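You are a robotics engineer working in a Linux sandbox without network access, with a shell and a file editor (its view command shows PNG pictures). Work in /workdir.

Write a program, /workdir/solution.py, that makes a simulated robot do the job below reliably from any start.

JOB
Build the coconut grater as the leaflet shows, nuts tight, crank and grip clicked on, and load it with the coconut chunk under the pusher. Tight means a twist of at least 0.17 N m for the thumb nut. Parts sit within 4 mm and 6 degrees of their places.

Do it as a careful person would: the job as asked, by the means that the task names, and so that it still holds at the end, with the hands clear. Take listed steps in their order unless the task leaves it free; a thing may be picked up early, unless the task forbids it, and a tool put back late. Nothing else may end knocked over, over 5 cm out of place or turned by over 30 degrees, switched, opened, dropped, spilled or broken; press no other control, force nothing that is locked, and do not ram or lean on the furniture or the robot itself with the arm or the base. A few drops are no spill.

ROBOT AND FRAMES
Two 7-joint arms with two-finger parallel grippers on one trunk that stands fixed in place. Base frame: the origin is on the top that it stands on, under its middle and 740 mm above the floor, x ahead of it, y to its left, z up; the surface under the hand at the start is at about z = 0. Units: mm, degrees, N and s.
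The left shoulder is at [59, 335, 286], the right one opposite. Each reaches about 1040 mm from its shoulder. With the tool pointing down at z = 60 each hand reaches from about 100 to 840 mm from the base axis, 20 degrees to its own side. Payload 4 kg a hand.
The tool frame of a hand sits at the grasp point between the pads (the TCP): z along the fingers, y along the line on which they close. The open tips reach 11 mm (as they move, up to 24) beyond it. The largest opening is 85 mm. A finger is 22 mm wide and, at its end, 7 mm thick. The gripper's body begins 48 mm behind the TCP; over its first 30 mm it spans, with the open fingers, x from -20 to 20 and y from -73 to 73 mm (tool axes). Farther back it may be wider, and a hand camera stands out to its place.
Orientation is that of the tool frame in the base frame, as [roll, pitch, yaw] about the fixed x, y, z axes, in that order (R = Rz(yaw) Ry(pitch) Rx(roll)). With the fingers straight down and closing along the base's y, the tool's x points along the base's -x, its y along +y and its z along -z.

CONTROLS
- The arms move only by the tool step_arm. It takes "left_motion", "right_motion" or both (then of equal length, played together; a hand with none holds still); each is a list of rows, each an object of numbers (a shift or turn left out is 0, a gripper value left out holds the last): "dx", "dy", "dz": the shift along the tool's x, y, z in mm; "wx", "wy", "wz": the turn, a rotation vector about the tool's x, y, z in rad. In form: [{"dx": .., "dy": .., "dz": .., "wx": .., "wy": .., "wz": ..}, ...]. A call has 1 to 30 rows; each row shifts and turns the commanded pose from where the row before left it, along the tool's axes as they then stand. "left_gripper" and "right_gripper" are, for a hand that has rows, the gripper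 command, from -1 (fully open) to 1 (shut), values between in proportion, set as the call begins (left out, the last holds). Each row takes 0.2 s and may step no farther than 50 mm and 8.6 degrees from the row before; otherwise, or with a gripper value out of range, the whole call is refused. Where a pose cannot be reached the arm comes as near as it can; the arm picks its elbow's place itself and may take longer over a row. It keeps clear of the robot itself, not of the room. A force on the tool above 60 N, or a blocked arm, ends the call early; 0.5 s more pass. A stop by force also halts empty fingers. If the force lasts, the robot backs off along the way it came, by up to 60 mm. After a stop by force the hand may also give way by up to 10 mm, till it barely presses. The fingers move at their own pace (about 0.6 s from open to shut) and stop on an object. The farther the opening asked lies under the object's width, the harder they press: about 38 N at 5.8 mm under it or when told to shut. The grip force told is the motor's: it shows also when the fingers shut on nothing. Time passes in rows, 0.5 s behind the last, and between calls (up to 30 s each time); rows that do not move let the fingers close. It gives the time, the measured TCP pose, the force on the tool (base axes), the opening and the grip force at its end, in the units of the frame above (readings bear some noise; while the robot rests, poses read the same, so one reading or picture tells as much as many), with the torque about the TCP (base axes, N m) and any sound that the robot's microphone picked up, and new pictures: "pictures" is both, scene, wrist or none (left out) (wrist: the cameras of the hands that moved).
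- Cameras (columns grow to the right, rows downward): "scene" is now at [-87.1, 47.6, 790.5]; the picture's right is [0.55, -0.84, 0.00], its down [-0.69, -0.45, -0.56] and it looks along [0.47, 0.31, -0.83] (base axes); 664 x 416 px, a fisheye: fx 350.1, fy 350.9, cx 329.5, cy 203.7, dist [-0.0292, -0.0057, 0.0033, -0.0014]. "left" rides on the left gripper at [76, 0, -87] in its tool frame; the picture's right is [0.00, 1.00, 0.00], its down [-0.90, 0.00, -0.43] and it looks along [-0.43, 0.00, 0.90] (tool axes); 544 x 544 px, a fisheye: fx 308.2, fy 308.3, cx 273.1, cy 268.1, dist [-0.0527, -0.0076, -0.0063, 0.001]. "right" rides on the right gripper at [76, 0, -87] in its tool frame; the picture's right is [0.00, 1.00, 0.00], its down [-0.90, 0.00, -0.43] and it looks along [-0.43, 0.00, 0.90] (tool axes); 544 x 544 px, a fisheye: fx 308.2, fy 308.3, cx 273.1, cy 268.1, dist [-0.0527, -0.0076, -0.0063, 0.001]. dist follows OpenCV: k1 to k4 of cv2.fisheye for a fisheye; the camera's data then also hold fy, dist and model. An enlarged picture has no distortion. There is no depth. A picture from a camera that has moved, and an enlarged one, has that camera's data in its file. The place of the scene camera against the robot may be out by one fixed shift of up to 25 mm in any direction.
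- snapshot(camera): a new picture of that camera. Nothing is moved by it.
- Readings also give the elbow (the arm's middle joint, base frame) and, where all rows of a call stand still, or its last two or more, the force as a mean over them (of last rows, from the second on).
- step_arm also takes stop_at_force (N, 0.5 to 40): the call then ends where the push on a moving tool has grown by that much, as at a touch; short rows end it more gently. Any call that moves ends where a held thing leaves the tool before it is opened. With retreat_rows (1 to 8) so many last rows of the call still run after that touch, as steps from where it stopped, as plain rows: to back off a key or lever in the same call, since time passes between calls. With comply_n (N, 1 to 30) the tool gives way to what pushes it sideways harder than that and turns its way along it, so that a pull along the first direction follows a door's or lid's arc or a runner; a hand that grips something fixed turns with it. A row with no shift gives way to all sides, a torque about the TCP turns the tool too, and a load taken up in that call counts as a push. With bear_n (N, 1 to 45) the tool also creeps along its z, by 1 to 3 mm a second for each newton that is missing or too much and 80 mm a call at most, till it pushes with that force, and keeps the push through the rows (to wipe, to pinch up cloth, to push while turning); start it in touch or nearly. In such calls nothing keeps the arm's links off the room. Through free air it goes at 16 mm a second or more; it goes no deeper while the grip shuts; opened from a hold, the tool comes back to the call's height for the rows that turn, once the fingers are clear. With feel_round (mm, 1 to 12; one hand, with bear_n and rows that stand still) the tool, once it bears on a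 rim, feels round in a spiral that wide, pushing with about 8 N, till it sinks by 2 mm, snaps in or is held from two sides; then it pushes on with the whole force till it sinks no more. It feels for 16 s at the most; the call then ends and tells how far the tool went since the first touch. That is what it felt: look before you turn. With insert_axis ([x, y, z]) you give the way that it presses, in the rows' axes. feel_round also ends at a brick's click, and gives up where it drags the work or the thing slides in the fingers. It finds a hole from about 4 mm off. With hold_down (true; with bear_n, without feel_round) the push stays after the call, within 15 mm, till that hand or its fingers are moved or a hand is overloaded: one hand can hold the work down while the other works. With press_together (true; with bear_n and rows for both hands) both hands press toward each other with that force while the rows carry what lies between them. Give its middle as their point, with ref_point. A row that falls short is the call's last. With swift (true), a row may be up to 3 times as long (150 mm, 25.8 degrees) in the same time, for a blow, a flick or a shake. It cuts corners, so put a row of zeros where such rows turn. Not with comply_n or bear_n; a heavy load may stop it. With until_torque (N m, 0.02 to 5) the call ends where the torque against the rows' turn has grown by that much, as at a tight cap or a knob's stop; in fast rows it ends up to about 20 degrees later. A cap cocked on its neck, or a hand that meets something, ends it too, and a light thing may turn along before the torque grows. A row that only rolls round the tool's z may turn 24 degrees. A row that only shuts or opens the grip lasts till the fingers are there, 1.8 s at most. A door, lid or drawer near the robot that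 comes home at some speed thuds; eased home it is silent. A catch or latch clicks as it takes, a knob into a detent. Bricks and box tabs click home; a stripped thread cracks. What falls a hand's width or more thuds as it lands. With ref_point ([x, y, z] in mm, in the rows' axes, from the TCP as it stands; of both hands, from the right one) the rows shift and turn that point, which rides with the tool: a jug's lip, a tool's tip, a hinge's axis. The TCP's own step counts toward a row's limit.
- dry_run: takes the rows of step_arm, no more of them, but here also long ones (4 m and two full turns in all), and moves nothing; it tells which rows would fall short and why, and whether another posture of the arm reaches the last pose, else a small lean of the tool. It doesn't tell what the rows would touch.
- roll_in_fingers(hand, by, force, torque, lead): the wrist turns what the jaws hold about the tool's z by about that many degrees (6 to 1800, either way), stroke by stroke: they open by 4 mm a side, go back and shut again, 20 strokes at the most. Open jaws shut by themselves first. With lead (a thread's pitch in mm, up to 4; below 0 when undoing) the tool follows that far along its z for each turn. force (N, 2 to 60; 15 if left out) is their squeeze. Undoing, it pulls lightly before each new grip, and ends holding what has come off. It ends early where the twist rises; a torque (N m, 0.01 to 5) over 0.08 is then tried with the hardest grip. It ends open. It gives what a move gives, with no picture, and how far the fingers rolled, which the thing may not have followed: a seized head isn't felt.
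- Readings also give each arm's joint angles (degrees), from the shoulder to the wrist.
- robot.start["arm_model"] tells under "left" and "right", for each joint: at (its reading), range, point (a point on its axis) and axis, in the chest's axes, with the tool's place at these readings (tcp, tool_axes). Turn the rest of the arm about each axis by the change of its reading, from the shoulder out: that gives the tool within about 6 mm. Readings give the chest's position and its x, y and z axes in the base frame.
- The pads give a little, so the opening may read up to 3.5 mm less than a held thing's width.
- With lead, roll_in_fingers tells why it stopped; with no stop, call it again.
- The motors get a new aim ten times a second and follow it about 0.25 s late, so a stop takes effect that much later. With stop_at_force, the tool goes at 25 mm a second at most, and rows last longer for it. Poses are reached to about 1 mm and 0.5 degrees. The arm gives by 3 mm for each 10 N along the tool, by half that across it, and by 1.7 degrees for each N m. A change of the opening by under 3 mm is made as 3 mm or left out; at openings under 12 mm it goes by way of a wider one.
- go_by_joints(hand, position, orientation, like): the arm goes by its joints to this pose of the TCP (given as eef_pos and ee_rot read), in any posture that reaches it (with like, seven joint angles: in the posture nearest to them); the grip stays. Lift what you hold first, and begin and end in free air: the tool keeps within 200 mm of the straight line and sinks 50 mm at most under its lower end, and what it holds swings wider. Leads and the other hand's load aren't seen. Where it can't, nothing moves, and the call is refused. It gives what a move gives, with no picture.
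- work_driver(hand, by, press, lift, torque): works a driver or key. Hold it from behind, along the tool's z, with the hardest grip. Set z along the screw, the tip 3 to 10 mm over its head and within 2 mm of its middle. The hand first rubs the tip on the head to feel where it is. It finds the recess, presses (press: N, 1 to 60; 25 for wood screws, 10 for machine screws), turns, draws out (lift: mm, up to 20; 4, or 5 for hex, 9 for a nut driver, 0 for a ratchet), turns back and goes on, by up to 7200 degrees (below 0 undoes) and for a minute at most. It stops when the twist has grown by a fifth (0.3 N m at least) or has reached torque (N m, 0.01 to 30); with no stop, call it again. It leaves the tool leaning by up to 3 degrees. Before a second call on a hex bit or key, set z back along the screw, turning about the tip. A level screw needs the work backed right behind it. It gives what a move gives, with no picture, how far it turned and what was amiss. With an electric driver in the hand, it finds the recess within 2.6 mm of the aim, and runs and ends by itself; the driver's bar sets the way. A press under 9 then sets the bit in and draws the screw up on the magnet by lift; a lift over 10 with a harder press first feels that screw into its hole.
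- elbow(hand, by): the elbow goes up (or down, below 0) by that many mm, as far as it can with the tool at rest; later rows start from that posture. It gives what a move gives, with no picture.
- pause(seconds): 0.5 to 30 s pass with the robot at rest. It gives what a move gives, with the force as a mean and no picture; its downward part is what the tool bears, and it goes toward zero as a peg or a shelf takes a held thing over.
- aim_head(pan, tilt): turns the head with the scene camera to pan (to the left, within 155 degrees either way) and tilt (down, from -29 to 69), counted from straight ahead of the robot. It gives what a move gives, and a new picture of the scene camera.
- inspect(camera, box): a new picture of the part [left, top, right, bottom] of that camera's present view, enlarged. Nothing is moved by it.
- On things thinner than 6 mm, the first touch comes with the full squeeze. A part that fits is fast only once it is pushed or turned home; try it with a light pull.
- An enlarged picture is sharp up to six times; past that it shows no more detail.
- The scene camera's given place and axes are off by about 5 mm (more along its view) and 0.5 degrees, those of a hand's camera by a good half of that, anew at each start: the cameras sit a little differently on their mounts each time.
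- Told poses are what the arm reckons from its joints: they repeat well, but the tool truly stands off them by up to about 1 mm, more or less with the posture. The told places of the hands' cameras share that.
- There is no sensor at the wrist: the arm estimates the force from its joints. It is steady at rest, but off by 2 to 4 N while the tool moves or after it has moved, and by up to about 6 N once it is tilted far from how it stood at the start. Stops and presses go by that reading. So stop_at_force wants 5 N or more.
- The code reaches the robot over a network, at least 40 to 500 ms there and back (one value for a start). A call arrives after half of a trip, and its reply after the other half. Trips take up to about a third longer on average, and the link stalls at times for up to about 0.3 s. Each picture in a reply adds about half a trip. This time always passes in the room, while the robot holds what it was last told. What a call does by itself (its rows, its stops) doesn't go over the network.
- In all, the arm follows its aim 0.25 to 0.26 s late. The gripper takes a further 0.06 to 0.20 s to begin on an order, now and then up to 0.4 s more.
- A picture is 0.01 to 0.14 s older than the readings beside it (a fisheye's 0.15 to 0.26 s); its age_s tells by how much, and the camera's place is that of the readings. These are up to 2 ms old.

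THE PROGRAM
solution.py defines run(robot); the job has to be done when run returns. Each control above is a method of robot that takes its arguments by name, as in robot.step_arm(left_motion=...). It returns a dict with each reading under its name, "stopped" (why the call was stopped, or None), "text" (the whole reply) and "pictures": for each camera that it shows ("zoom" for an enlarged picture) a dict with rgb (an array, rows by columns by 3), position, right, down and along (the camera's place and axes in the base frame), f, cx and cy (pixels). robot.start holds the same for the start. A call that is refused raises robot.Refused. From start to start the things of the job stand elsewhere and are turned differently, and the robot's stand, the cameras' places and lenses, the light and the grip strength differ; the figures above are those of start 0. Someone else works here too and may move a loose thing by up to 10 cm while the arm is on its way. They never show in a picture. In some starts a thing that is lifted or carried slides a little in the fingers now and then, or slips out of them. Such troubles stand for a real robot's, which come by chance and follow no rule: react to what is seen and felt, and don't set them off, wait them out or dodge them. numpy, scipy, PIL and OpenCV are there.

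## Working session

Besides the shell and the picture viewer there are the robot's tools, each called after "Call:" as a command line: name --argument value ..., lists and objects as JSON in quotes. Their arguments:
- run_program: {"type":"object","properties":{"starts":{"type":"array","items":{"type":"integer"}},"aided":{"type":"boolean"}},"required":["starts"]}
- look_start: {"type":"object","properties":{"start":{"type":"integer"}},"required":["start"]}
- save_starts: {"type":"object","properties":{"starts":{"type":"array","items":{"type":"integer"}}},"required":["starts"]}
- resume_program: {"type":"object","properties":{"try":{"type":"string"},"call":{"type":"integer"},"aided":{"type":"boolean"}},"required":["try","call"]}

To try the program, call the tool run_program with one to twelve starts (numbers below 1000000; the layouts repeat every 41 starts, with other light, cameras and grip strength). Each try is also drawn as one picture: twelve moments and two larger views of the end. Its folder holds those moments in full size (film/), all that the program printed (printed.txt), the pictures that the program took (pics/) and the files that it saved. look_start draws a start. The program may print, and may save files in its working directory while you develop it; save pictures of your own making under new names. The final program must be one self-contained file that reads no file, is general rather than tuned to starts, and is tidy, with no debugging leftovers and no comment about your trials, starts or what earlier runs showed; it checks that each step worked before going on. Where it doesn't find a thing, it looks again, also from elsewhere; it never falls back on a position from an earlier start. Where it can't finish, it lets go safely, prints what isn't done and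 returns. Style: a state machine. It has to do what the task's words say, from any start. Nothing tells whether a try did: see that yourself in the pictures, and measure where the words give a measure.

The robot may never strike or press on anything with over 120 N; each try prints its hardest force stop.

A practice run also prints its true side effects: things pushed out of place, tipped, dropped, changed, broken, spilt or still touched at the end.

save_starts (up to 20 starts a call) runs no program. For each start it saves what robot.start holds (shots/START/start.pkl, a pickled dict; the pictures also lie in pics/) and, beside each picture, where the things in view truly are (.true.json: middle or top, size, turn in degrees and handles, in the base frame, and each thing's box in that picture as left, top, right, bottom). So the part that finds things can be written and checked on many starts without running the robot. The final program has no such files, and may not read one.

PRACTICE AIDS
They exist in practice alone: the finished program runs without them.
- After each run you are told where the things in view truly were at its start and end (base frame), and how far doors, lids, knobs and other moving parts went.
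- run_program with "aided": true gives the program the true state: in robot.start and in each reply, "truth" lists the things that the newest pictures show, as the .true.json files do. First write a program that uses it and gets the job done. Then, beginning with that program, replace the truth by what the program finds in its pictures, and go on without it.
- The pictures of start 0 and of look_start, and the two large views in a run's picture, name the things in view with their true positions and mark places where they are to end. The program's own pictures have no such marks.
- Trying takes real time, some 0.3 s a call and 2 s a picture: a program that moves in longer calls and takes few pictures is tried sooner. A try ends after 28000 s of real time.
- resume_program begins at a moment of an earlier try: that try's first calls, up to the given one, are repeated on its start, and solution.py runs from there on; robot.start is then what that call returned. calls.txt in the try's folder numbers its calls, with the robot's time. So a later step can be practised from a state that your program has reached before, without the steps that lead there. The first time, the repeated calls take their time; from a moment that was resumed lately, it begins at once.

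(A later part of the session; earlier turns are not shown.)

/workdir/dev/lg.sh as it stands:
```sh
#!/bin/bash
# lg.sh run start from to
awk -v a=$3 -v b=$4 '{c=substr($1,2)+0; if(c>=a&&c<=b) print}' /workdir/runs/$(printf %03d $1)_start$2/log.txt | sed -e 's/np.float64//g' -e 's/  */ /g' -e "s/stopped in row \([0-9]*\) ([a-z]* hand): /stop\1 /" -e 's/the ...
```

```bash
cd /workdir && f(){ echo "== $1"; dev/lg.sh 50 $1 $2 $3 140 | grep -v " go \| step \| lag \|none #\|RECOVER\|CHOOSE\| 0\.[0-5][0-9] err" | head -${4:-24}; }; f 3 92 260 22; f 13 102 300 30; f 22 306 400 40; f 17 94 300 10
```

```text
== 3
[92 300s] locate base 0.92 d[ 0. -0. 0.1] r[-0. 0.1 -0. ] err[ 0.4 -0.9 -0.2] y-90.0 t0 #46
[92 300s] INSERT catch bowl 
[93 304s] TESTDROP catch bowl INSERT [425. 186. 77.]
[94 305s] !! insert: test drop
[96 309s] SEARCH 
[101 314s] locate bowl 0.42 d[3.2 2.5 3.7] r[-2.6 4.1 0. ] err[-1.9 -2.4 0.7] y-89.0 t8 #48
[101 314s] locate bowl 0.41 d[ 2.8 2.3 -1.9] r[-3. 4.6 0. ] err[-2.1 -2.5 1.1] y-89.0 t8 #49
[101 314s] merit 0.69
[103 320s] locate bowl 0.24 d[ 1.5 1.2 -0.6] r[-2.9 3.2 0. ] err[-3.9 -3.6 -3.6] y-89.0 t8 #50
[103 320s] locate bowl 0.23 d[ 1.7 0.9 -1. ] r[-2.2 5.1 -0. ] err[-3. -4.2 2. ] y-89.0 t8 #51
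[103 320s] merit 0.39
[106 325s] locate bowl 0.28 d[-0. 0.1 -0. ] r[ 0.1 2.2 -0. ] err[-5.8 -5.9 -2.9] y-89.0 t8 #52
[106 325s] locate bowl 0.35 d[1.1 0.2 3.2] r[ 3.2 -4. -0. ] err[-7. -6.9 6.3] y-89.0 t8 #53
[106 325s] merit 0.58
[116 340s] propped bowl 0.38>0.64 tilt 9 err[-3.7 -4.6 4.8] y-89.0 t8 #58
[120 348s] propped bowl 0.56>1.12 tilt 8 err[ 1.3 -1.2 1.1] y-89.0 t8 #60
[252 579s] FINISH catch bowl 
[254 588s] !! Not done: catch bowl, post, lock pin, drum cradle, grater drum, feed hood, thumb nut, thumb nut, crank, crank grip, coconut ch
[254 588s] end; cpu 193 s
[255 588s] audit bowl ? post ? pin ? cradle ? drum ? hood ? nut ? nut ? crank ? grip ? chunk ? pusher ?
== 13
[103 310s] TESTDROP post LIFT [526. 466. 172.]
[104 312s] !! lift: test drop
[105 313s] SEARCH 
[154 426s] blob [ 263. -106.] 1410 post 0.62 err[-232.7 -570.5 -30. ] y104.0 t54 #71
[176 474s] blob [ 394. -192.] 2316 post 0.71 err[ -81.7 -564.6 -30. ] y104.0 t54 #81
[177 474s] blob [ 251. -105.] 1399 post 0.63 err[-195.5 -536.4 -29.9] y104.0 t54 #82
[180 474s] STUDY 
[184 498s] locate post 0.38 d[-0. -3.8 0. ] r[-0. 0. -1.4] err[ -81.8 -567.2 -30. ] y104.0 t54 #86
[184 498s] merit 0.45
[184 498s] locate post 0.39 d[-7.1 -2.7 -0.1] r[ 0. 0. -0.1] err[ -88.8 -567.2 -30.1] y104.0 t54 #87
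[184 498s] merit 0.46
[184 498s] locate post 0.39 d[-0. -3.8 0. ] r[-0. -0. -1.4] err[ -81.8 -567.2 -30. ] y104.0 t54 #88
[184 498s] merit 0.46
[184 498s] preference -6
[189 508s] locate post 0.38 d[-4.8 -3.5 -0.2] r[-0. 0. 0.3] err[ -86.5 -568.4 -30.3] y104.0 t54 #89
[189 508s] merit 0.15
[189 508s] locate post 0.37 d[-4.7 -3.3 -0.2] r[-0. 0. 0.4] err[ -86.5 -568.3 -30.3] y104.0 t54 #90
[189 508s] merit 0.16
[189 508s] preference 3
[195 524s] locate post 0.38 d[ -0.2 -11.7 -0. ] r[ 0. 0. -5.1] err[ -81.8 -571.8 -30.1] y104.0 t54 #91
[195 524s] merit 0.18
[195 524s] locate post 0.40 d[-0. -9.5 -0.1] r[ 0. 0. -2.7] err[ -81.7 -571.8 -30.1] y104.0 t54 #92
[195 524s] merit 0.17
[195 524s] preference 9
[195 524s] !! study: what was taken for the post is something else
[196 526s] SEARCH 
[201 535s] propped post 0.39>0.62 tilt 110 err[ 1.4 10.6 -19.5] y104.0 t54 #94
[246 647s] blob [ 262. -106.] 1416 post 0.66 err[-232.7 -570.4 -30. ] y104.0 t54 #112
[248 647s] STUDY 
[252 664s] locate post 0.24 d[ 5.2 6. -0.1] r[-0. 0. 0.2] err[-227.5 -564.1 -30.1] y104.0 t54 #115
== 22
[307 708s] TESTDROP feed hood LIFT [282. 428. 176.]
[308 710s] !! lift: test drop
[309 711s] SEARCH 
[313 718s] blob [303. 284.] 1155 hood 0.55 #122
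[317 731s] blob [309. 296.] 833 hood 0.54 #123
[322 747s] blob [310. 288.] 1190 hood 0.65 #124
[326 758s] blob [297. 282.] 1058 hood 0.55 #125
[331 772s] blob [316. 298.] 1000 hood 0.55 #126
[334 779s] blob [289. 297.] 1006 hood 0.52 #127
[362 812s] blob [306. 307.] 770 hood 0.62 #142
[365 820s] blob [305. 308.] 834 hood 0.72 #143
[366 820s] STUDY 
[369 830s] locate hood 0.52 d[-1.8 -0.4 0.1] r[ 0. -0. -1.4] #145
[369 830s] merit 0.72
[369 830s] locate hood 0.51 d[-3.8 2.7 0.1] r[ 0. -0. -1.8] #146
[369 830s] merit 0.71
[369 830s] locate hood 0.51 d[ 0.1 -0.2 0. ] r[-0. 0. 0.] #147
[369 830s] merit 0.71
[369 830s] preference -64
[372 836s] locate hood 0.56 d[ 4.1 -3.6 -0.2] r[-0. 0. 0.3] #148
[372 836s] merit 0.78
[372 836s] locate hood 0.55 d[-0.1 -0. -0.1] r[-0. 0. 0.] #149
[372 836s] merit 0.76
[372 836s] preference -21
[375 842s] locate hood 0.59 d[-0.2 0.4 -0. ] r[ 0. -0. -0.] #150
[375 842s] merit 0.82
[375 842s] locate hood 0.59 d[-4.8 6.2 0.2] r[ 0. -0. -2.] #151
[375 842s] merit 0.83
[375 842s] preference -84
[375 842s] APPROACH feed hood 
[378 855s] GRASP feed hood right 13.2 [0.0, -0.0, -1.0]
[380 856s] locate hood 0.38 d[ 4.1 -3.7 0. ] r[-0. 0. 2.5] #152
[380 856s] !! grasp: the feed hood is not where it was
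[382 859s] SEARCH 
[386 866s] blob [307. 289.] 796 hood 0.68 #153
[386 866s] STUDY 
[389 875s] locate hood 0.49 d[-3.5 -1.4 -0.1] r[-0. 0. 0.1] #154
[389 875s] merit 0.69
[389 875s] locate hood 0.45 d[-0.4 -4.5 -0.2] r[ 0. -0. -0.7] #155
[389 875s] merit 0.63
== 17
[95 292s] TESTDROP catch bowl LIFT [413. 404. 180.]
[96 293s] !! lift: test drop
[97 295s] SEARCH 
[100 297s] blob [528. 336.] 696 bowl 0.98 err[1. 0.5 0.7] y-105.0 t180 #50
[101 297s] APPROACH catch bowl 
[103 305s] GRASP catch bowl left 79.0 [0.35, 0.61, -0.71]
[105 307s] locate bowl 0.60 d[-0.9 -0.2 0.3] r[0. 0. 0.] err[0.1 0.3 0.9] y-105.0 t180 #52
[107 309s] locate bowl 0.66 d[1.4 0.1 0. ] r[0. 0. 0.] err[1.5 0.3 1. ] y-105.0 t180 #53
[109 314s] LIFT catch bowl 
[111 318s] CARRY catch bowl 
```

```bash
cd /workdir && ls && wc -l src/*.py
```

```text
dev
pics
runs
shots
solution.py
src
src_v1
src_v10
src_v11
src_v12
src_v2
src_v3
src_v4
src_v5
src_v6
src_v7
src_v8
src_v9
start0
    94 src/a_geom.py
   154 src/b_shapes.py
   267 src/c_parts.py
   212 src/d_view.py
   152 src/e_room.py
   183 src/f_arm.py
   231 src/g_plan.py
   275 src/h2_survey.py
   230 src/h_scene.py
   373 src/i_choice.py
   210 src/j_body.py
   586 src/k_job.py
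  2967 total
```

```bash
cd /workdir && cat src/h2_survey.py
```

```text
# ----------------------------------------------------------------------------
# Reading the table from wide pictures: its edges, and what stands on it.
# ----------------------------------------------------------------------------

CELL = 3.0
PLATE = 16.0
GRID = np.stack(np.meshgrid(np.arange(-45, 780, CELL), np.arange(-720, 780, CELL), [0.0], indexing='ij'), -1)[:, :, 0]


def disc(radius):
    return cv2.getStructuringElement(cv2.MORPH_ELLIPSE, (2 * round(radius) + 1,) * 2)


def shadow(view, bodies):
    """The pixels that convex bodies, each given by its corners, cover."""
    mask = np.zeros(view.rgb.shape[:2], np.uint8)
    for corners in bodies:
        cv2.fillConvexPoly(mask, cv2.convexHull(np.clip(view.project(corners), -2000, 2000).round().astype(np.int32)), 1)
    return mask


class Overview:
    """A wide picture, sorted into wood, sharp edges, other colours, and what cannot be seen."""

    def __init__(self, view, robot):
        self.view = view
        robot = [body for body in robot if ((body - view.eye) @ view.pose[:3, 2] > 20).all()]
        blind = cv2.dilate(shadow(view, view.screens), disc(9)) | cv2.dilate(shadow(view, robot), disc(3))
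        columns, rows = np.meshgrid(*(np.arange(n) for n in view.size))
        self.seen = (blind == 0) & (np.hypot(columns - view.centre[0], rows - view.centre[1]) < 0.85 * view.focal[0])
        tone = view.smooth(0.9)
        light, red, yellow = tone.transpose(2, 0, 1)
        brownish = self.seen & (red > 12) & (yellow > 22)
        wood = np.median(tone[brownish if brownish.any() else self.seen], 0)
        self.wooden = self.seen & (yellow > 0.68 * wood[2]) & (np.abs(red - wood[1]) < 25) & (light > wood[0] - 75)
        self.foreign = self.seen & ((yellow < 0.32 * wood[2]) | (red < wood[1] - 35))
        gx, gy = (cv2.Sobel(tone, cv2.CV_32F, *order, scale=0.25) for order in ((1, 0), (0, 1)))
        slope = np.sqrt((gx ** 2 + gy ** 2).sum(2)) * self.seen
        self.edginess = slope / max(np.median(slope[self.wooden]), 2.2)

    def at(self, image, points):
        """The image's values where these points appear, and zero beyond its border."""
        pixels = self.view.project(points).round().astype(int)
        u, v = np.moveaxis(np.clip(pixels, 0, self.view.size - 1), -1, 0)
        return image[v, u] * self.view.shows(pixels)

    def things(self, area, known=()):
        """Numbers the patches of the grid at which the picture shows something other than the known bodies."""
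        unknown = cv2.dilate(shadow(self.view, known), disc(4)) == 0
        edginess = self.at(self.edginess * unknown, GRID) * area
        mask = (edginess > 2.9) | (self.at(self.foreign & unknown, GRID) & area)
        mask = binary_fill_holes(cv2.morphologyEx(mask.astype(np.uint8), cv2.MORPH_CLOSE, disc(2)))
        count, labels = cv2.connectedComponents(cv2.morphologyEx(mask.astype(np.uint8), cv2.MORPH_OPEN, disc(1)))
        return labels * (np.bincount(labels[edginess > 4], minlength=count) >= 7)[labels]

    def blobs(self, area, known):
        """The table points of each unknown thing, the largest first."""
        labels = self.things(area, known)
        return sorted((GRID[labels == k] for k in np.unique(labels) if k), key=len, reverse=True)


def table_edges(overviews):
    """The ys from the table's right edge to its left, and for each the x at which the leaflets stand."""
    xs, ys = GRID[:, 0, 0], GRID[0, :, 1]
    seen, wooden = (np.array([o.at(getattr(o, layer), GRID) for o in overviews]) for layer in ('seen', 'wooden'))
    top = cv2.morphologyEx(wooden.any(0).astype(np.uint8), cv2.MORPH_OPEN, disc(2))
    _, labels, stats, _ = cv2.connectedComponentsWithStats(top)
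    top = labels == 1 + stats[1:, cv2.CC_STAT_AREA].argmax()
    agreed = top & (wooden == seen).all(0)
    columns = np.flatnonzero(agreed[xs < 540].sum(0) > 20)
    columns = np.arange(columns[0], columns[-1] + 1)
    fronts = median_filter((top * xs[:, None]).max(0)[columns], 71, mode='reflect')
    return ys[columns], np.minimum(fronts, np.median(fronts) + 30)


def height_votes(overviews, area):
    """For points at steps over every third grid point, in how many pictures bare wood lies behind them, and a thing."""
    levels = np.arange(4, 200, 12)
    points = GRID[::3, ::3, None] + levels[:, None] * Z
    bare, covered = np.zeros((2, *points.shape[:3]), int)
    for overview in overviews:
        eye = overview.view.eye
        things = cv2.dilate((overview.things(area) > 0).astype(np.uint8), disc(1)) > 0
        beyond = eye + (points - eye) * eye[2] / np.maximum(eye[2] - points[..., 2:], 1)
        i, j = np.moveaxis(np.clip(np.round((beyond - GRID[0, 0])[..., :2] / CELL), 0, np.subtract(area.shape, 1)), -1, 0).astype(int)
        bare += (overview.at(overview.wooden, GRID) & area & ~things)[i, j]
        covered += things[i, j]
    return bare, covered


def heights(overviews, area):
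    """How high something may stand at every third grid point and yet hide hardly any bare wood."""
    bare, covered = height_votes(overviews, area)
    return np.cumprod(4 * bare <= covered, 2).sum(2) * 12.0 * (covered[..., 0] >= 2)


def ceilings(overviews, area):
    """The heights above which at least two of the pictures show the air to be free."""
    free = height_votes(overviews, area)[0] >= 2
    return np.cumprod(~(free & np.roll(free, -1, 2)), 2).sum(2) * 12.0


def boxes_round(height):
    """A few boxes that hold all that a map of heights shows."""
    cells = GRID[::3, ::3]
    found = []
    for floor, ceiling in ((0, 40), (40, 90), (90, np.inf)):
        count, labels = cv2.connectedComponents(binary_opening(height > floor, np.ones((2, 2))).astype(np.uint8), connectivity=4)
        for k in range(1, count):
            points = cells[labels == k]
            top = min(np.percentile(height[labels == k], 90) + 4, ceiling)
            found.append(box(points.min(0) + (-8, -8, floor), points.max(0) + (8, 8, top)))
    return found


def tiles_round(height):
    """Many slender boxes that hold no more than a map of heights shows."""
    cells = GRID[::3, ::3]
    tiles = [(slice(i, i + 2), slice(j, j + 2)) for i, j in np.unique(np.argwhere(height > 0) // 2 * 2, axis=0)]
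    spans = [(cells[tile][height[tile] > 0], height[tile].max()) for tile in tiles]
    return [box(points.min(0) - (3, 3, 0), points.max(0) + (3, 3, top)) for points, top in spans]


# ----------------------------------------------------------------------------
# Telling which part an enlarged picture shows, and how it lies.
# ----------------------------------------------------------------------------

@dataclass(eq=False)
class Sighting:
    """A part as seen; a merit of one is as good a match as can be expected.

    share: how much of the blob it accounts for. rivals: poses on other sides that match nearly as well.
    propped: whether it leans or lies on something other than the table.
    """
    kind: Kind
    pose: np.ndarray
    merit: float = 0.0
    share: float = 0.0
    rivals: list = field(default_factory=list)
    propped: bool = False

    @property
    def middle(self):
        return apply(self.pose, self.kind.shape.middle)

    def clashes(self, other):
        """Tells whether the two would stand in one another."""
        balls = cover(self.kind.solids, self.pose)
        return Solids().add(other.pose, other.kind.solids).clearance(balls[None, :, :3], 0.4 * balls[:, 3])[0] < 0


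def looks(view, colour, points):
    """Tells which of the points may have that colour."""
    light, red, yellow = view.sample(view.project(points), 0.9).T
    light = light - np.median(view.smooth(0.9)[::8, ::8, 0])
    pale = (red > -8) & (red < 24) & (yellow < 28) & (light > -45)
    return {'green': red < -8, 'white': pale, 'steel': pale,
            'brass': ((yellow > 45) & (light > -70)) | (pale & (light > 25)),
            'wood': (red > 12) & (red < 48) & (yellow > 26) & (yellow < 60) & (light > -60),
            'brown': (red > 25) & (yellow < 50)}[colour]


def merit_of(view, kind, T, score):
    """Joins the match of a part's edges with that of its colours."""
    points = kind.shape.skin(apply(inverse(T), view.eye))
    points = points[view.shows(view.project(apply(T, points))) & unhidden(apply(T, points), view.eye, view.screens)]
    if len(points) < 40:
        return 0.0
    right = np.zeros(len(points), bool)
    for colour, start in kind.paints:
        right = np.where(points[:, 2] >= start, looks(view, colour, apply(T, points)), right)
    return score / kind.par * min(right.mean() / (0.25 if colour == 'steel' else 0.45), 1)


def on_table(kind, T, slack, turn_slack):
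    """The spread for locate of a part that lies on the table."""
    return slack, slack, 0.5, 0, 0, 0 if kind.turned and abs(T[2, 2]) > 0.99 else turn_slack


def plate_blobs(view, base, known):
    """The points of the base's plate at which a picture shows something that is neither green nor one of the known bodies."""
    points = apply(base, np.stack(np.meshgrid(np.arange(-90, 91, CELL), np.arange(-54, 55, CELL), [PLATE]), -1)[:, :, 0])
    hidden = cv2.dilate(shadow(view, known) | shadow(view, view.screens), disc(3 * view.scale(base[:3, 3])))
    u, v = np.moveaxis(np.clip(view.project(points).round().astype(int), 0, view.size - 1), -1, 0)
    odd = view.shows(view.project(points)) & (hidden[v, u] == 0) & ~looks(view, 'green', points.reshape(-1, 3)).reshape(u.shape)
    count, labels = cv2.connectedComponents(binary_opening(odd, np.ones((2, 2))).astype(np.uint8))
    return [points[labels == k] for k in range(1, count) if (labels == k).sum() >= 12]


def placements(view, kind, rest, blob):
    """The best few poses of a kind of part, resting that way, to account for a blob."""
    shape, floor = kind.shape, blob[0, 2]
    pitch = 2 * CELL if shape.radius > 60 else CELL
    around = np.concatenate([blob, *(blob + 9 * level(a) for a in range(0, 360, 60))])
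    cells = np.unique(np.round(around / pitch), axis=0) * pitch
    spots = view.eye + (cells - view.eye) * (1 - apply(rest, shape.middle)[2] / (view.eye[2] - floor))
    spots[:, 2] = floor
    spots = np.roll(spots[np.linalg.norm(spots - spots.mean(0), axis=1).argsort()], len(spots) // 2, 0)
    lever = np.linalg.norm(apply(rest, shape.corners)[:, :2], axis=1).max()
    period = 360 / len(kind.symmetries) if abs(rest[2, 2]) > 0.99 else 360
    count = 1 if kind.turned and period < 360 else math.ceil(math.radians(period) * lever / (1.3 * pitch))
    best, chosen = [], []
    for yaw in np.arange(count) * period / count:
        poses = np.tile(turn(Z, yaw) @ rest, (len(spots), 1, 1))
        poses[:, :3, 3] += spots
        merit = scan(view, shape, poses, 0.6 * pitch, 110)
        best.append((merit.max(), poses[merit.argmax()]))
    best.sort(key=lambda entry: -entry[0])
    for merit, T in best:
        if len(chosen) < 3 and merit > 0.85 * best[0][0] and all(gap(T, other)[1] > 25 for other in chosen):
            chosen.append(T)
    return chosen, 0.7 * pitch, math.degrees(0.7 * pitch / lever)


def recognise(view, blob, wanted):
    """The sighting that best accounts for a blob, from pairs of a kind and a way to rest."""
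    blob = blob[view.shows(view.project(blob))]
    sightings = []
    for kind, rest in wanted if len(blob) else ():
        corners = apply(rest, kind.shape.corners)[:, :2]
        coloured = sum(looks(view, colour, blob).sum() for colour, _ in kind.paints) * CELL ** 2
        if coloured < 0.1 * ConvexHull(corners).volume or np.ptp(blob, axis=0).max() < 0.4 * np.ptp(corners, axis=0).max():
            continue
        poses, slack, turn_slack = placements(view, kind, rest, blob)
        tried = []
        for T in poses:
            T, score = locate([view], kind.shape, T, on_table(kind, T, slack, turn_slack), seeds=2)
            covered = cv2.dilate(shadow(view, [apply(T, kind.shape.corners)]), disc(6 * view.scale(T[:3, 3])))
            share = covered[tuple(view.project(blob).astype(int).T[::-1])].mean()
            tried.append(Sighting(kind, T, merit_of(view, kind, T, score) * min(0.6 + 1.3 * share, 1), share))
        sightings += sorted(tried, key=lambda s: s.merit)[-1:]
    best = max(sightings, key=lambda s: s.merit + 0.1 * s.share + 0.001 * s.kind.shape.radius, default=None)
    if best:
        best.rivals = [s.pose for s in sightings if s is not best and s.kind is best.kind and s.merit > best.merit - 0.2]
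    return best


def prop_up(view, sighting, supports):
    """The sighting, or a better one in which its part leans or lies on the supports that it touches."""
    kind, middle = sighting.kind, sighting.middle
    balls = cover(kind.solids, sighting.pose)
    if supports.clearance(balls[None, :, :3], balls[:, 3])[0] > 3:
        return sighting
    rises = np.arange(-12, 70, 1.5)[:, None] * (view.eye - middle) / (view.eye - middle)[2]
    nudges = np.array([shift(x, y) for x in range(-9, 10, 3) for y in range(-9, 10, 3)])
    tried = []
    for way, tilt in [(0, 0)] + [(way, tilt) for way in range(0, 360, 30) for tilt in (10, 20, 32, 45)]:
        T = pose(middle) @ turn(level(way), tilt) @ pose(-middle) @ sighting.pose
        under = apply(T, kind.shape.skin(apply(inverse(T), middle - 1000 * Z))) + rises[:, None]
        free = np.minimum(supports.clearance(under, np.zeros(under.shape[1])), under[..., 2].min(1)) > -1.5
        poses = nudges @ moved(T, rises[free.argmax()])
        merits = scan(view, kind.shape, poses, 1.8)
        tried.append((merits.max(), poses[merits.argmax()]))
    tried.sort(key=lambda entry: -entry[0])
    T, score = max((locate([view], kind.shape, T, (1.5, 1.5, 2, 5, 5, 5), seeds=1) for _, T in tried[:6]), key=lambda r: r[1])
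    better = Sighting(kind, T, merit_of(view, kind, T, score), sighting.share, propped=True)
    return better if better.merit > sighting.merit + 0.08 else sighting


def preference(view, kind, A, B):
    """How strongly the picture speaks for pose A and against pose B, by the edges and the paint that only one would show."""
    shape = kind.shape
    matches = [match_edges(view, shape, T, 0.8, 900) for T in (A, B)]
    pixels = [view.project(apply(T, m.points)) for T, m in zip((A, B), matches)]
    apart = np.linalg.norm(pixels[0][:, None] - pixels[1], axis=2) / matches[0].scale
    votes = [((m.weights - 0.45) * (apart.min(1 - k) > 1.6)).sum() for k, m in enumerate(matches)]
    for k, (T, other) in enumerate(((A, B), (B, A)) if kind.paints[0][0] == 'green' else ()):
        points = apply(T, shape.skin(apply(inverse(T), view.eye), 3000))
        points = points[view.shows(view.project(points)) & unhidden(points, view.eye, view.screens)]
        shared = cv2.dilate(shadow(view, apply(other, shape.triangles)), disc(1.2 * matches[0].scale))
        u, v = view.project(points).round().astype(int).T
        votes[k] += ((looks(view, 'green', points) - 0.5) * (shared[v, u] == 0)).sum()
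    return votes[0] - votes[1]
```

```bash
cd /workdir && cat src/j_body.py
```

```text
# ----------------------------------------------------------------------------
# The two arms moving about, and looking for the parts.
# ----------------------------------------------------------------------------

class Body:
    def __init__(self, robot, scene):
        self.link, self.scene = Link(robot), scene
        self.arms = [Arm(self.link, side) for side in ('left', 'right')]

    def other(self, arm):
        return self.arms[arm is self.arms[0]]

    def travel(self, arm, joints):
        """Takes the arm to a posture, if there is a way; after a refusal in other legs, and farther from the other arm."""
        other = self.other(arm)
        for attempt in range(3):
            if np.abs(arm.joints - joints).max() < 0.01:
                return True
            solids = self.scene.around() + self.scene.built() + arm_solids(other, other.joints, margin=35 * attempt)
            way = route(arm, arm.joints, joints, solids)
            if way is None and self.edge_away(arm, solids):
                way = route(arm, arm.joints, joints, solids)
            if way is None:
                return False
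            if all(arm.go(posture, attempt) for posture in way):
                return True
            if other.resting and np.array_equal(arm.balked, joints) and joints is not arm.rest:
                arm.shunned.append(arm.tool_at(joints))
                return False
        return False

    def edge_away(self, arm, solids):
        """Moves a hemmed-in hand a short straight way to where it has more room; tells whether it did."""
        ends = steps_off(arm.tool, 70)
        here = room_toward(arm, arm.tool[None], solids)[0]
        room = np.where(room_toward(arm, ends, solids) > min(here, 5) - 1, room_toward(arm, ends, solids, 0.8), -np.inf)
        if not room.max() > here + 5:
            return False
        arm.feel(ends[room.argmax()], 15)
        return True

    def park(self, arm):
        return arm.resting or self.travel(arm, arm.rest)

    def park_both(self):
        return all([self.park(arm) for arm in self.arms + self.arms[:1]][1:])

    def reach(self, arm, joints):
        """Parks the other arm and takes this one to a posture, by way of its own rest if need be."""
        if arm.shuns(arm.tool_at(joints)) or not (self.park(self.other(arm)) or self.park_both()):
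            return False
        if self.travel(arm, joints):
            return True
        return not (arm.resting or arm.shuns(arm.tool_at(joints))) and self.park(arm) and self.travel(arm, joints)

    def see(self, target, distance, slants):
        """Brings a hand's camera to where it sees a point from about one of the slants; gives that arm."""
        solids, choices = self.scene.around() + self.scene.built(), []
        for arm in self.arms:
            other = self.other(arm)
            tools, prices = vantages(arm, target, distance, slants)
            prices = prices + crowding(room_for(np.stack([tools, tools], 1), arm.spheres(), solids) - 5, 20)
            found = postures(arm, tools[:, None], prices, solids + arm_solids(other, other.rest), 200)
            totals = found.price + effort(arm.joints[None], found.first)[0] + (0 if other.resting else 1)
            choices += [(totals[k], arm, found.first[k]) for k in np.argsort(totals)[:3]]
        return next((arm for _, arm, joints in sorted(choices, key=lambda c: c[0]) if self.reach(arm, joints)), None)


class Scout:
    """Finds the parts on the table."""

    FAIR, SURE = 0.66, 0.92

    def __init__(self, body, scene):
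        self.body, self.scene = body, scene
        self.sightings = []

    def overview(self, arm):
        other = self.body.other(arm)
        return Overview(arm.look_wide(), (STAND + arm_solids(other, other.joints)).hulls())

    def look_over(self, target, distance, slant, all_rests=False):
        """Looks for the missing parts round a point, enlarging each thing that is not yet known."""
        scene = self.scene
        arm = self.body.see(target, distance, [slant])
        if arm is None:
            return None
        overview, tried = self.overview(arm), []
        kinds = dict.fromkeys(scene.appearance(part) for part in scene.parts if part.lost)
        wanted = [(kind, rest) for kind in kinds for rest in kind.rests[:None if all_rests else kind.usual]]
        for _ in range(20):
            known = [part.corners() for part in scene.parts if part.known] + \
                    [apply(s.pose, s.kind.shape.corners) for s in self.sightings if s.merit > self.SURE]
            blob = next((b for b in overview.blobs(scene.area, known) if np.linalg.norm(b.mean(0) - target) < 0.57 * distance
                         and all(np.linalg.norm(b.mean(0) - middle) > 6 for middle in tried)), None)
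            if blob is None:
                break
            tried.append(blob.mean(0))
            self.examine(arm, blob, wanted)
        return overview

    def look_over_plate(self, slant):
        """Looks whether a missing part has fallen on the base's plate."""
        scene = self.scene
        arm = self.body.see(scene.base.middle, 340, [slant])
        if arm is None:
            return
        view = arm.look(scene.base.corners())
        known = [apply(part.pose, piece.vertices) for part in scene.parts[1:] if part.known
                 for piece in part.kind.shape.pieces if len(piece.vertices)]
        wanted = [(part.kind, rest) for part in scene.parts if part.lost for rest in part.kind.rests]
        for blob in plate_blobs(view, scene.base.pose, known):
            self.examine(arm, blob, wanted)

    def examine(self, arm, blob, wanted):
        view = arm.look(np.concatenate([blob + 14 * level(angle) for angle in range(0, 360, 90)]))
        sighting = recognise(view, blob, wanted)
        if sighting and self.scene.base.known:
            sighting = self.bettered(self.scene.screened(view, about=sighting.middle), sighting)
        if sighting and sighting.merit > self.FAIR:
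            self.sightings.append(sighting)

    def bettered(self, view, sighting, part=None):
        """A poor sighting, put right if its part leans on the grater or on another part."""
        poor = 0.35 < sighting.merit < self.SURE
        return prop_up(view, sighting, self.scene.solids(lambda p: p.known and p is not part)) if poor else sighting

    def look_at_seat(self, part):
        """Looks whether a missing part has stayed on its seat or on the way there; tells whether it has."""
        kind, seat = part.kind, part.target
        poses = [moved(seat, -part.inward * back) for back in np.arange(0, min(part.travel, 30) + 3, 6)]
        for slant in (Z, *(part.host.pose[:3, :3] @ unit((0.5, side, 1.3)) for side in (1, -1))):
            arm = self.body.see(apply(seat, kind.shape.middle), 290, [slant])
            if arm is None:
                continue
            view = arm.look(np.concatenate([part.corners(T) for T in poses]))
            view = self.scene.screened(view, about=seat[:3, 3])
            T, score = max((locate([view], kind.shape, T, (1.5, 1.5, 2, 3, 3, 0 if kind.turned else 3), T) for T in poses),
                           key=lambda result: result[1])
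            if merit_of(view, kind, T, score) > 0.8:
                home = gap(T, seat)[0] < part.slack and angle_between(T[:3, 2], seat[:3, 2]) < 5
                part.pose, part.lost, part.fitted = T, False, home and part.fastening in ('rests', 'drops', 'slides')
                return True
        return False

    def map_round(self, part):
        """Looks from all sides, low down, how much room the clutter really leaves round a part."""
        scene, overviews = self.scene, []
        for way in range(0, 360, 45):
            arm = self.body.see(part.middle + 20 * Z, 400, [apply(turn(level(way), 45), Z)])
            if arm and all(np.linalg.norm((arm.tool @ arm.camera)[:3, 3] - o.view.eye) > 90 for o in overviews):
                overviews.append(self.overview(arm))
        near = np.linalg.norm(GRID[::3, ::3] - part.middle, axis=2) < 220
        scene.heights = np.where(near, np.minimum(scene.heights, ceilings(overviews, scene.area)), scene.heights)
        scene.sort_clutter(part.middle)

    def assign(self):
        """Takes the best sightings for the missing parts; tells whether there was any."""
        scene, found = self.scene, False
        for sighting in sorted(self.sightings, key=lambda s: -s.merit):
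            part = next((p for p in scene.parts if p.lost and p.kind.label == sighting.kind.label), None)
            if part is None:
                continue
            decoys = [decoy for decoy in scene.decoys if decoy.kind is part.kind and sighting.clashes(decoy)]
            if not any(sighting.clashes(p) for p in scene.parts if p.known) and (sighting.merit > self.SURE or not decoys):
                self.sightings.remove(sighting)
                scene.decoys = [decoy for decoy in scene.decoys if decoy not in decoys]
                part.rivals, part.propped = sighting.rivals, sighting.propped
                part.doubtful = bool(sighting.merit < self.SURE or part.rivals or part.propped or part.kind.twin or part is scene.base)
                scene.move(part, sighting.pose)
                part.lost = part.checked = part.mapped = False
                found = True
        if found:
            scene.sort_clutter()
        return found

    def study(self, part):
        """Looks closely, and aslant, whether a part is what it was taken for and which way round it lies."""
        kind, poses = self.scene.appearance(part), [part.pose, *part.rivals]
        slants = [apply(turn(level(a), 38 if part.rivals else 25), Z) for a in range(0, 360, 90)]
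        if kind.twin:
            slants = unit(kind.twin[1]) @ part.pose[:3, :3].T
        merit, votes, views = 0.0, 0.0, []

        def refined(T):
            found, score = locate([view], kind.shape, T, on_table(kind, T, 4, 5))
            sighting = Sighting(kind, found if score > 0.6 * kind.par else T, merit_of(view, kind, found, score))
            return sighting if part.trace is None or part is self.scene.base else self.bettered(view, sighting, part)

        for _ in range(3 if kind.twin else 2):
            arm = self.body.see(part.middle, 250 + 0.8 * kind.shape.radius, slants)
            if arm is None:
                return True
            view = arm.look(np.concatenate([apply(T, kind.shape.corners) for T in poses]))
            view = self.scene.screened(view, *self.scene.group(part))
            pair = [max(map(refined, poses), key=lambda sighting: sighting.merit)]
            if kind.twin:
                pair.append(refined(pair[0].pose @ kind.twin[0]))
            votes += preference(view, kind, pair[0].pose, pair[1].pose) if kind.twin else 100
            merit, poses = max(merit, *(sighting.merit for sighting in pair)), [pair[0].pose]
            part.propped |= pair[0].propped
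            views.append(view)
            if merit > 0.85 and abs(votes) > 20 and len(views) > part.propped:
                break
            slants = [s for s in slants if angle_between(s, view.eye - part.middle) > 30] or slants
        found = pair[0 if votes > 0 else 1].pose
        self.scene.move(part, locate(views, kind.shape, found, (2, 2, 3, 4, 4, 4))[0] if part.propped else found)
        return merit > 0.75
```

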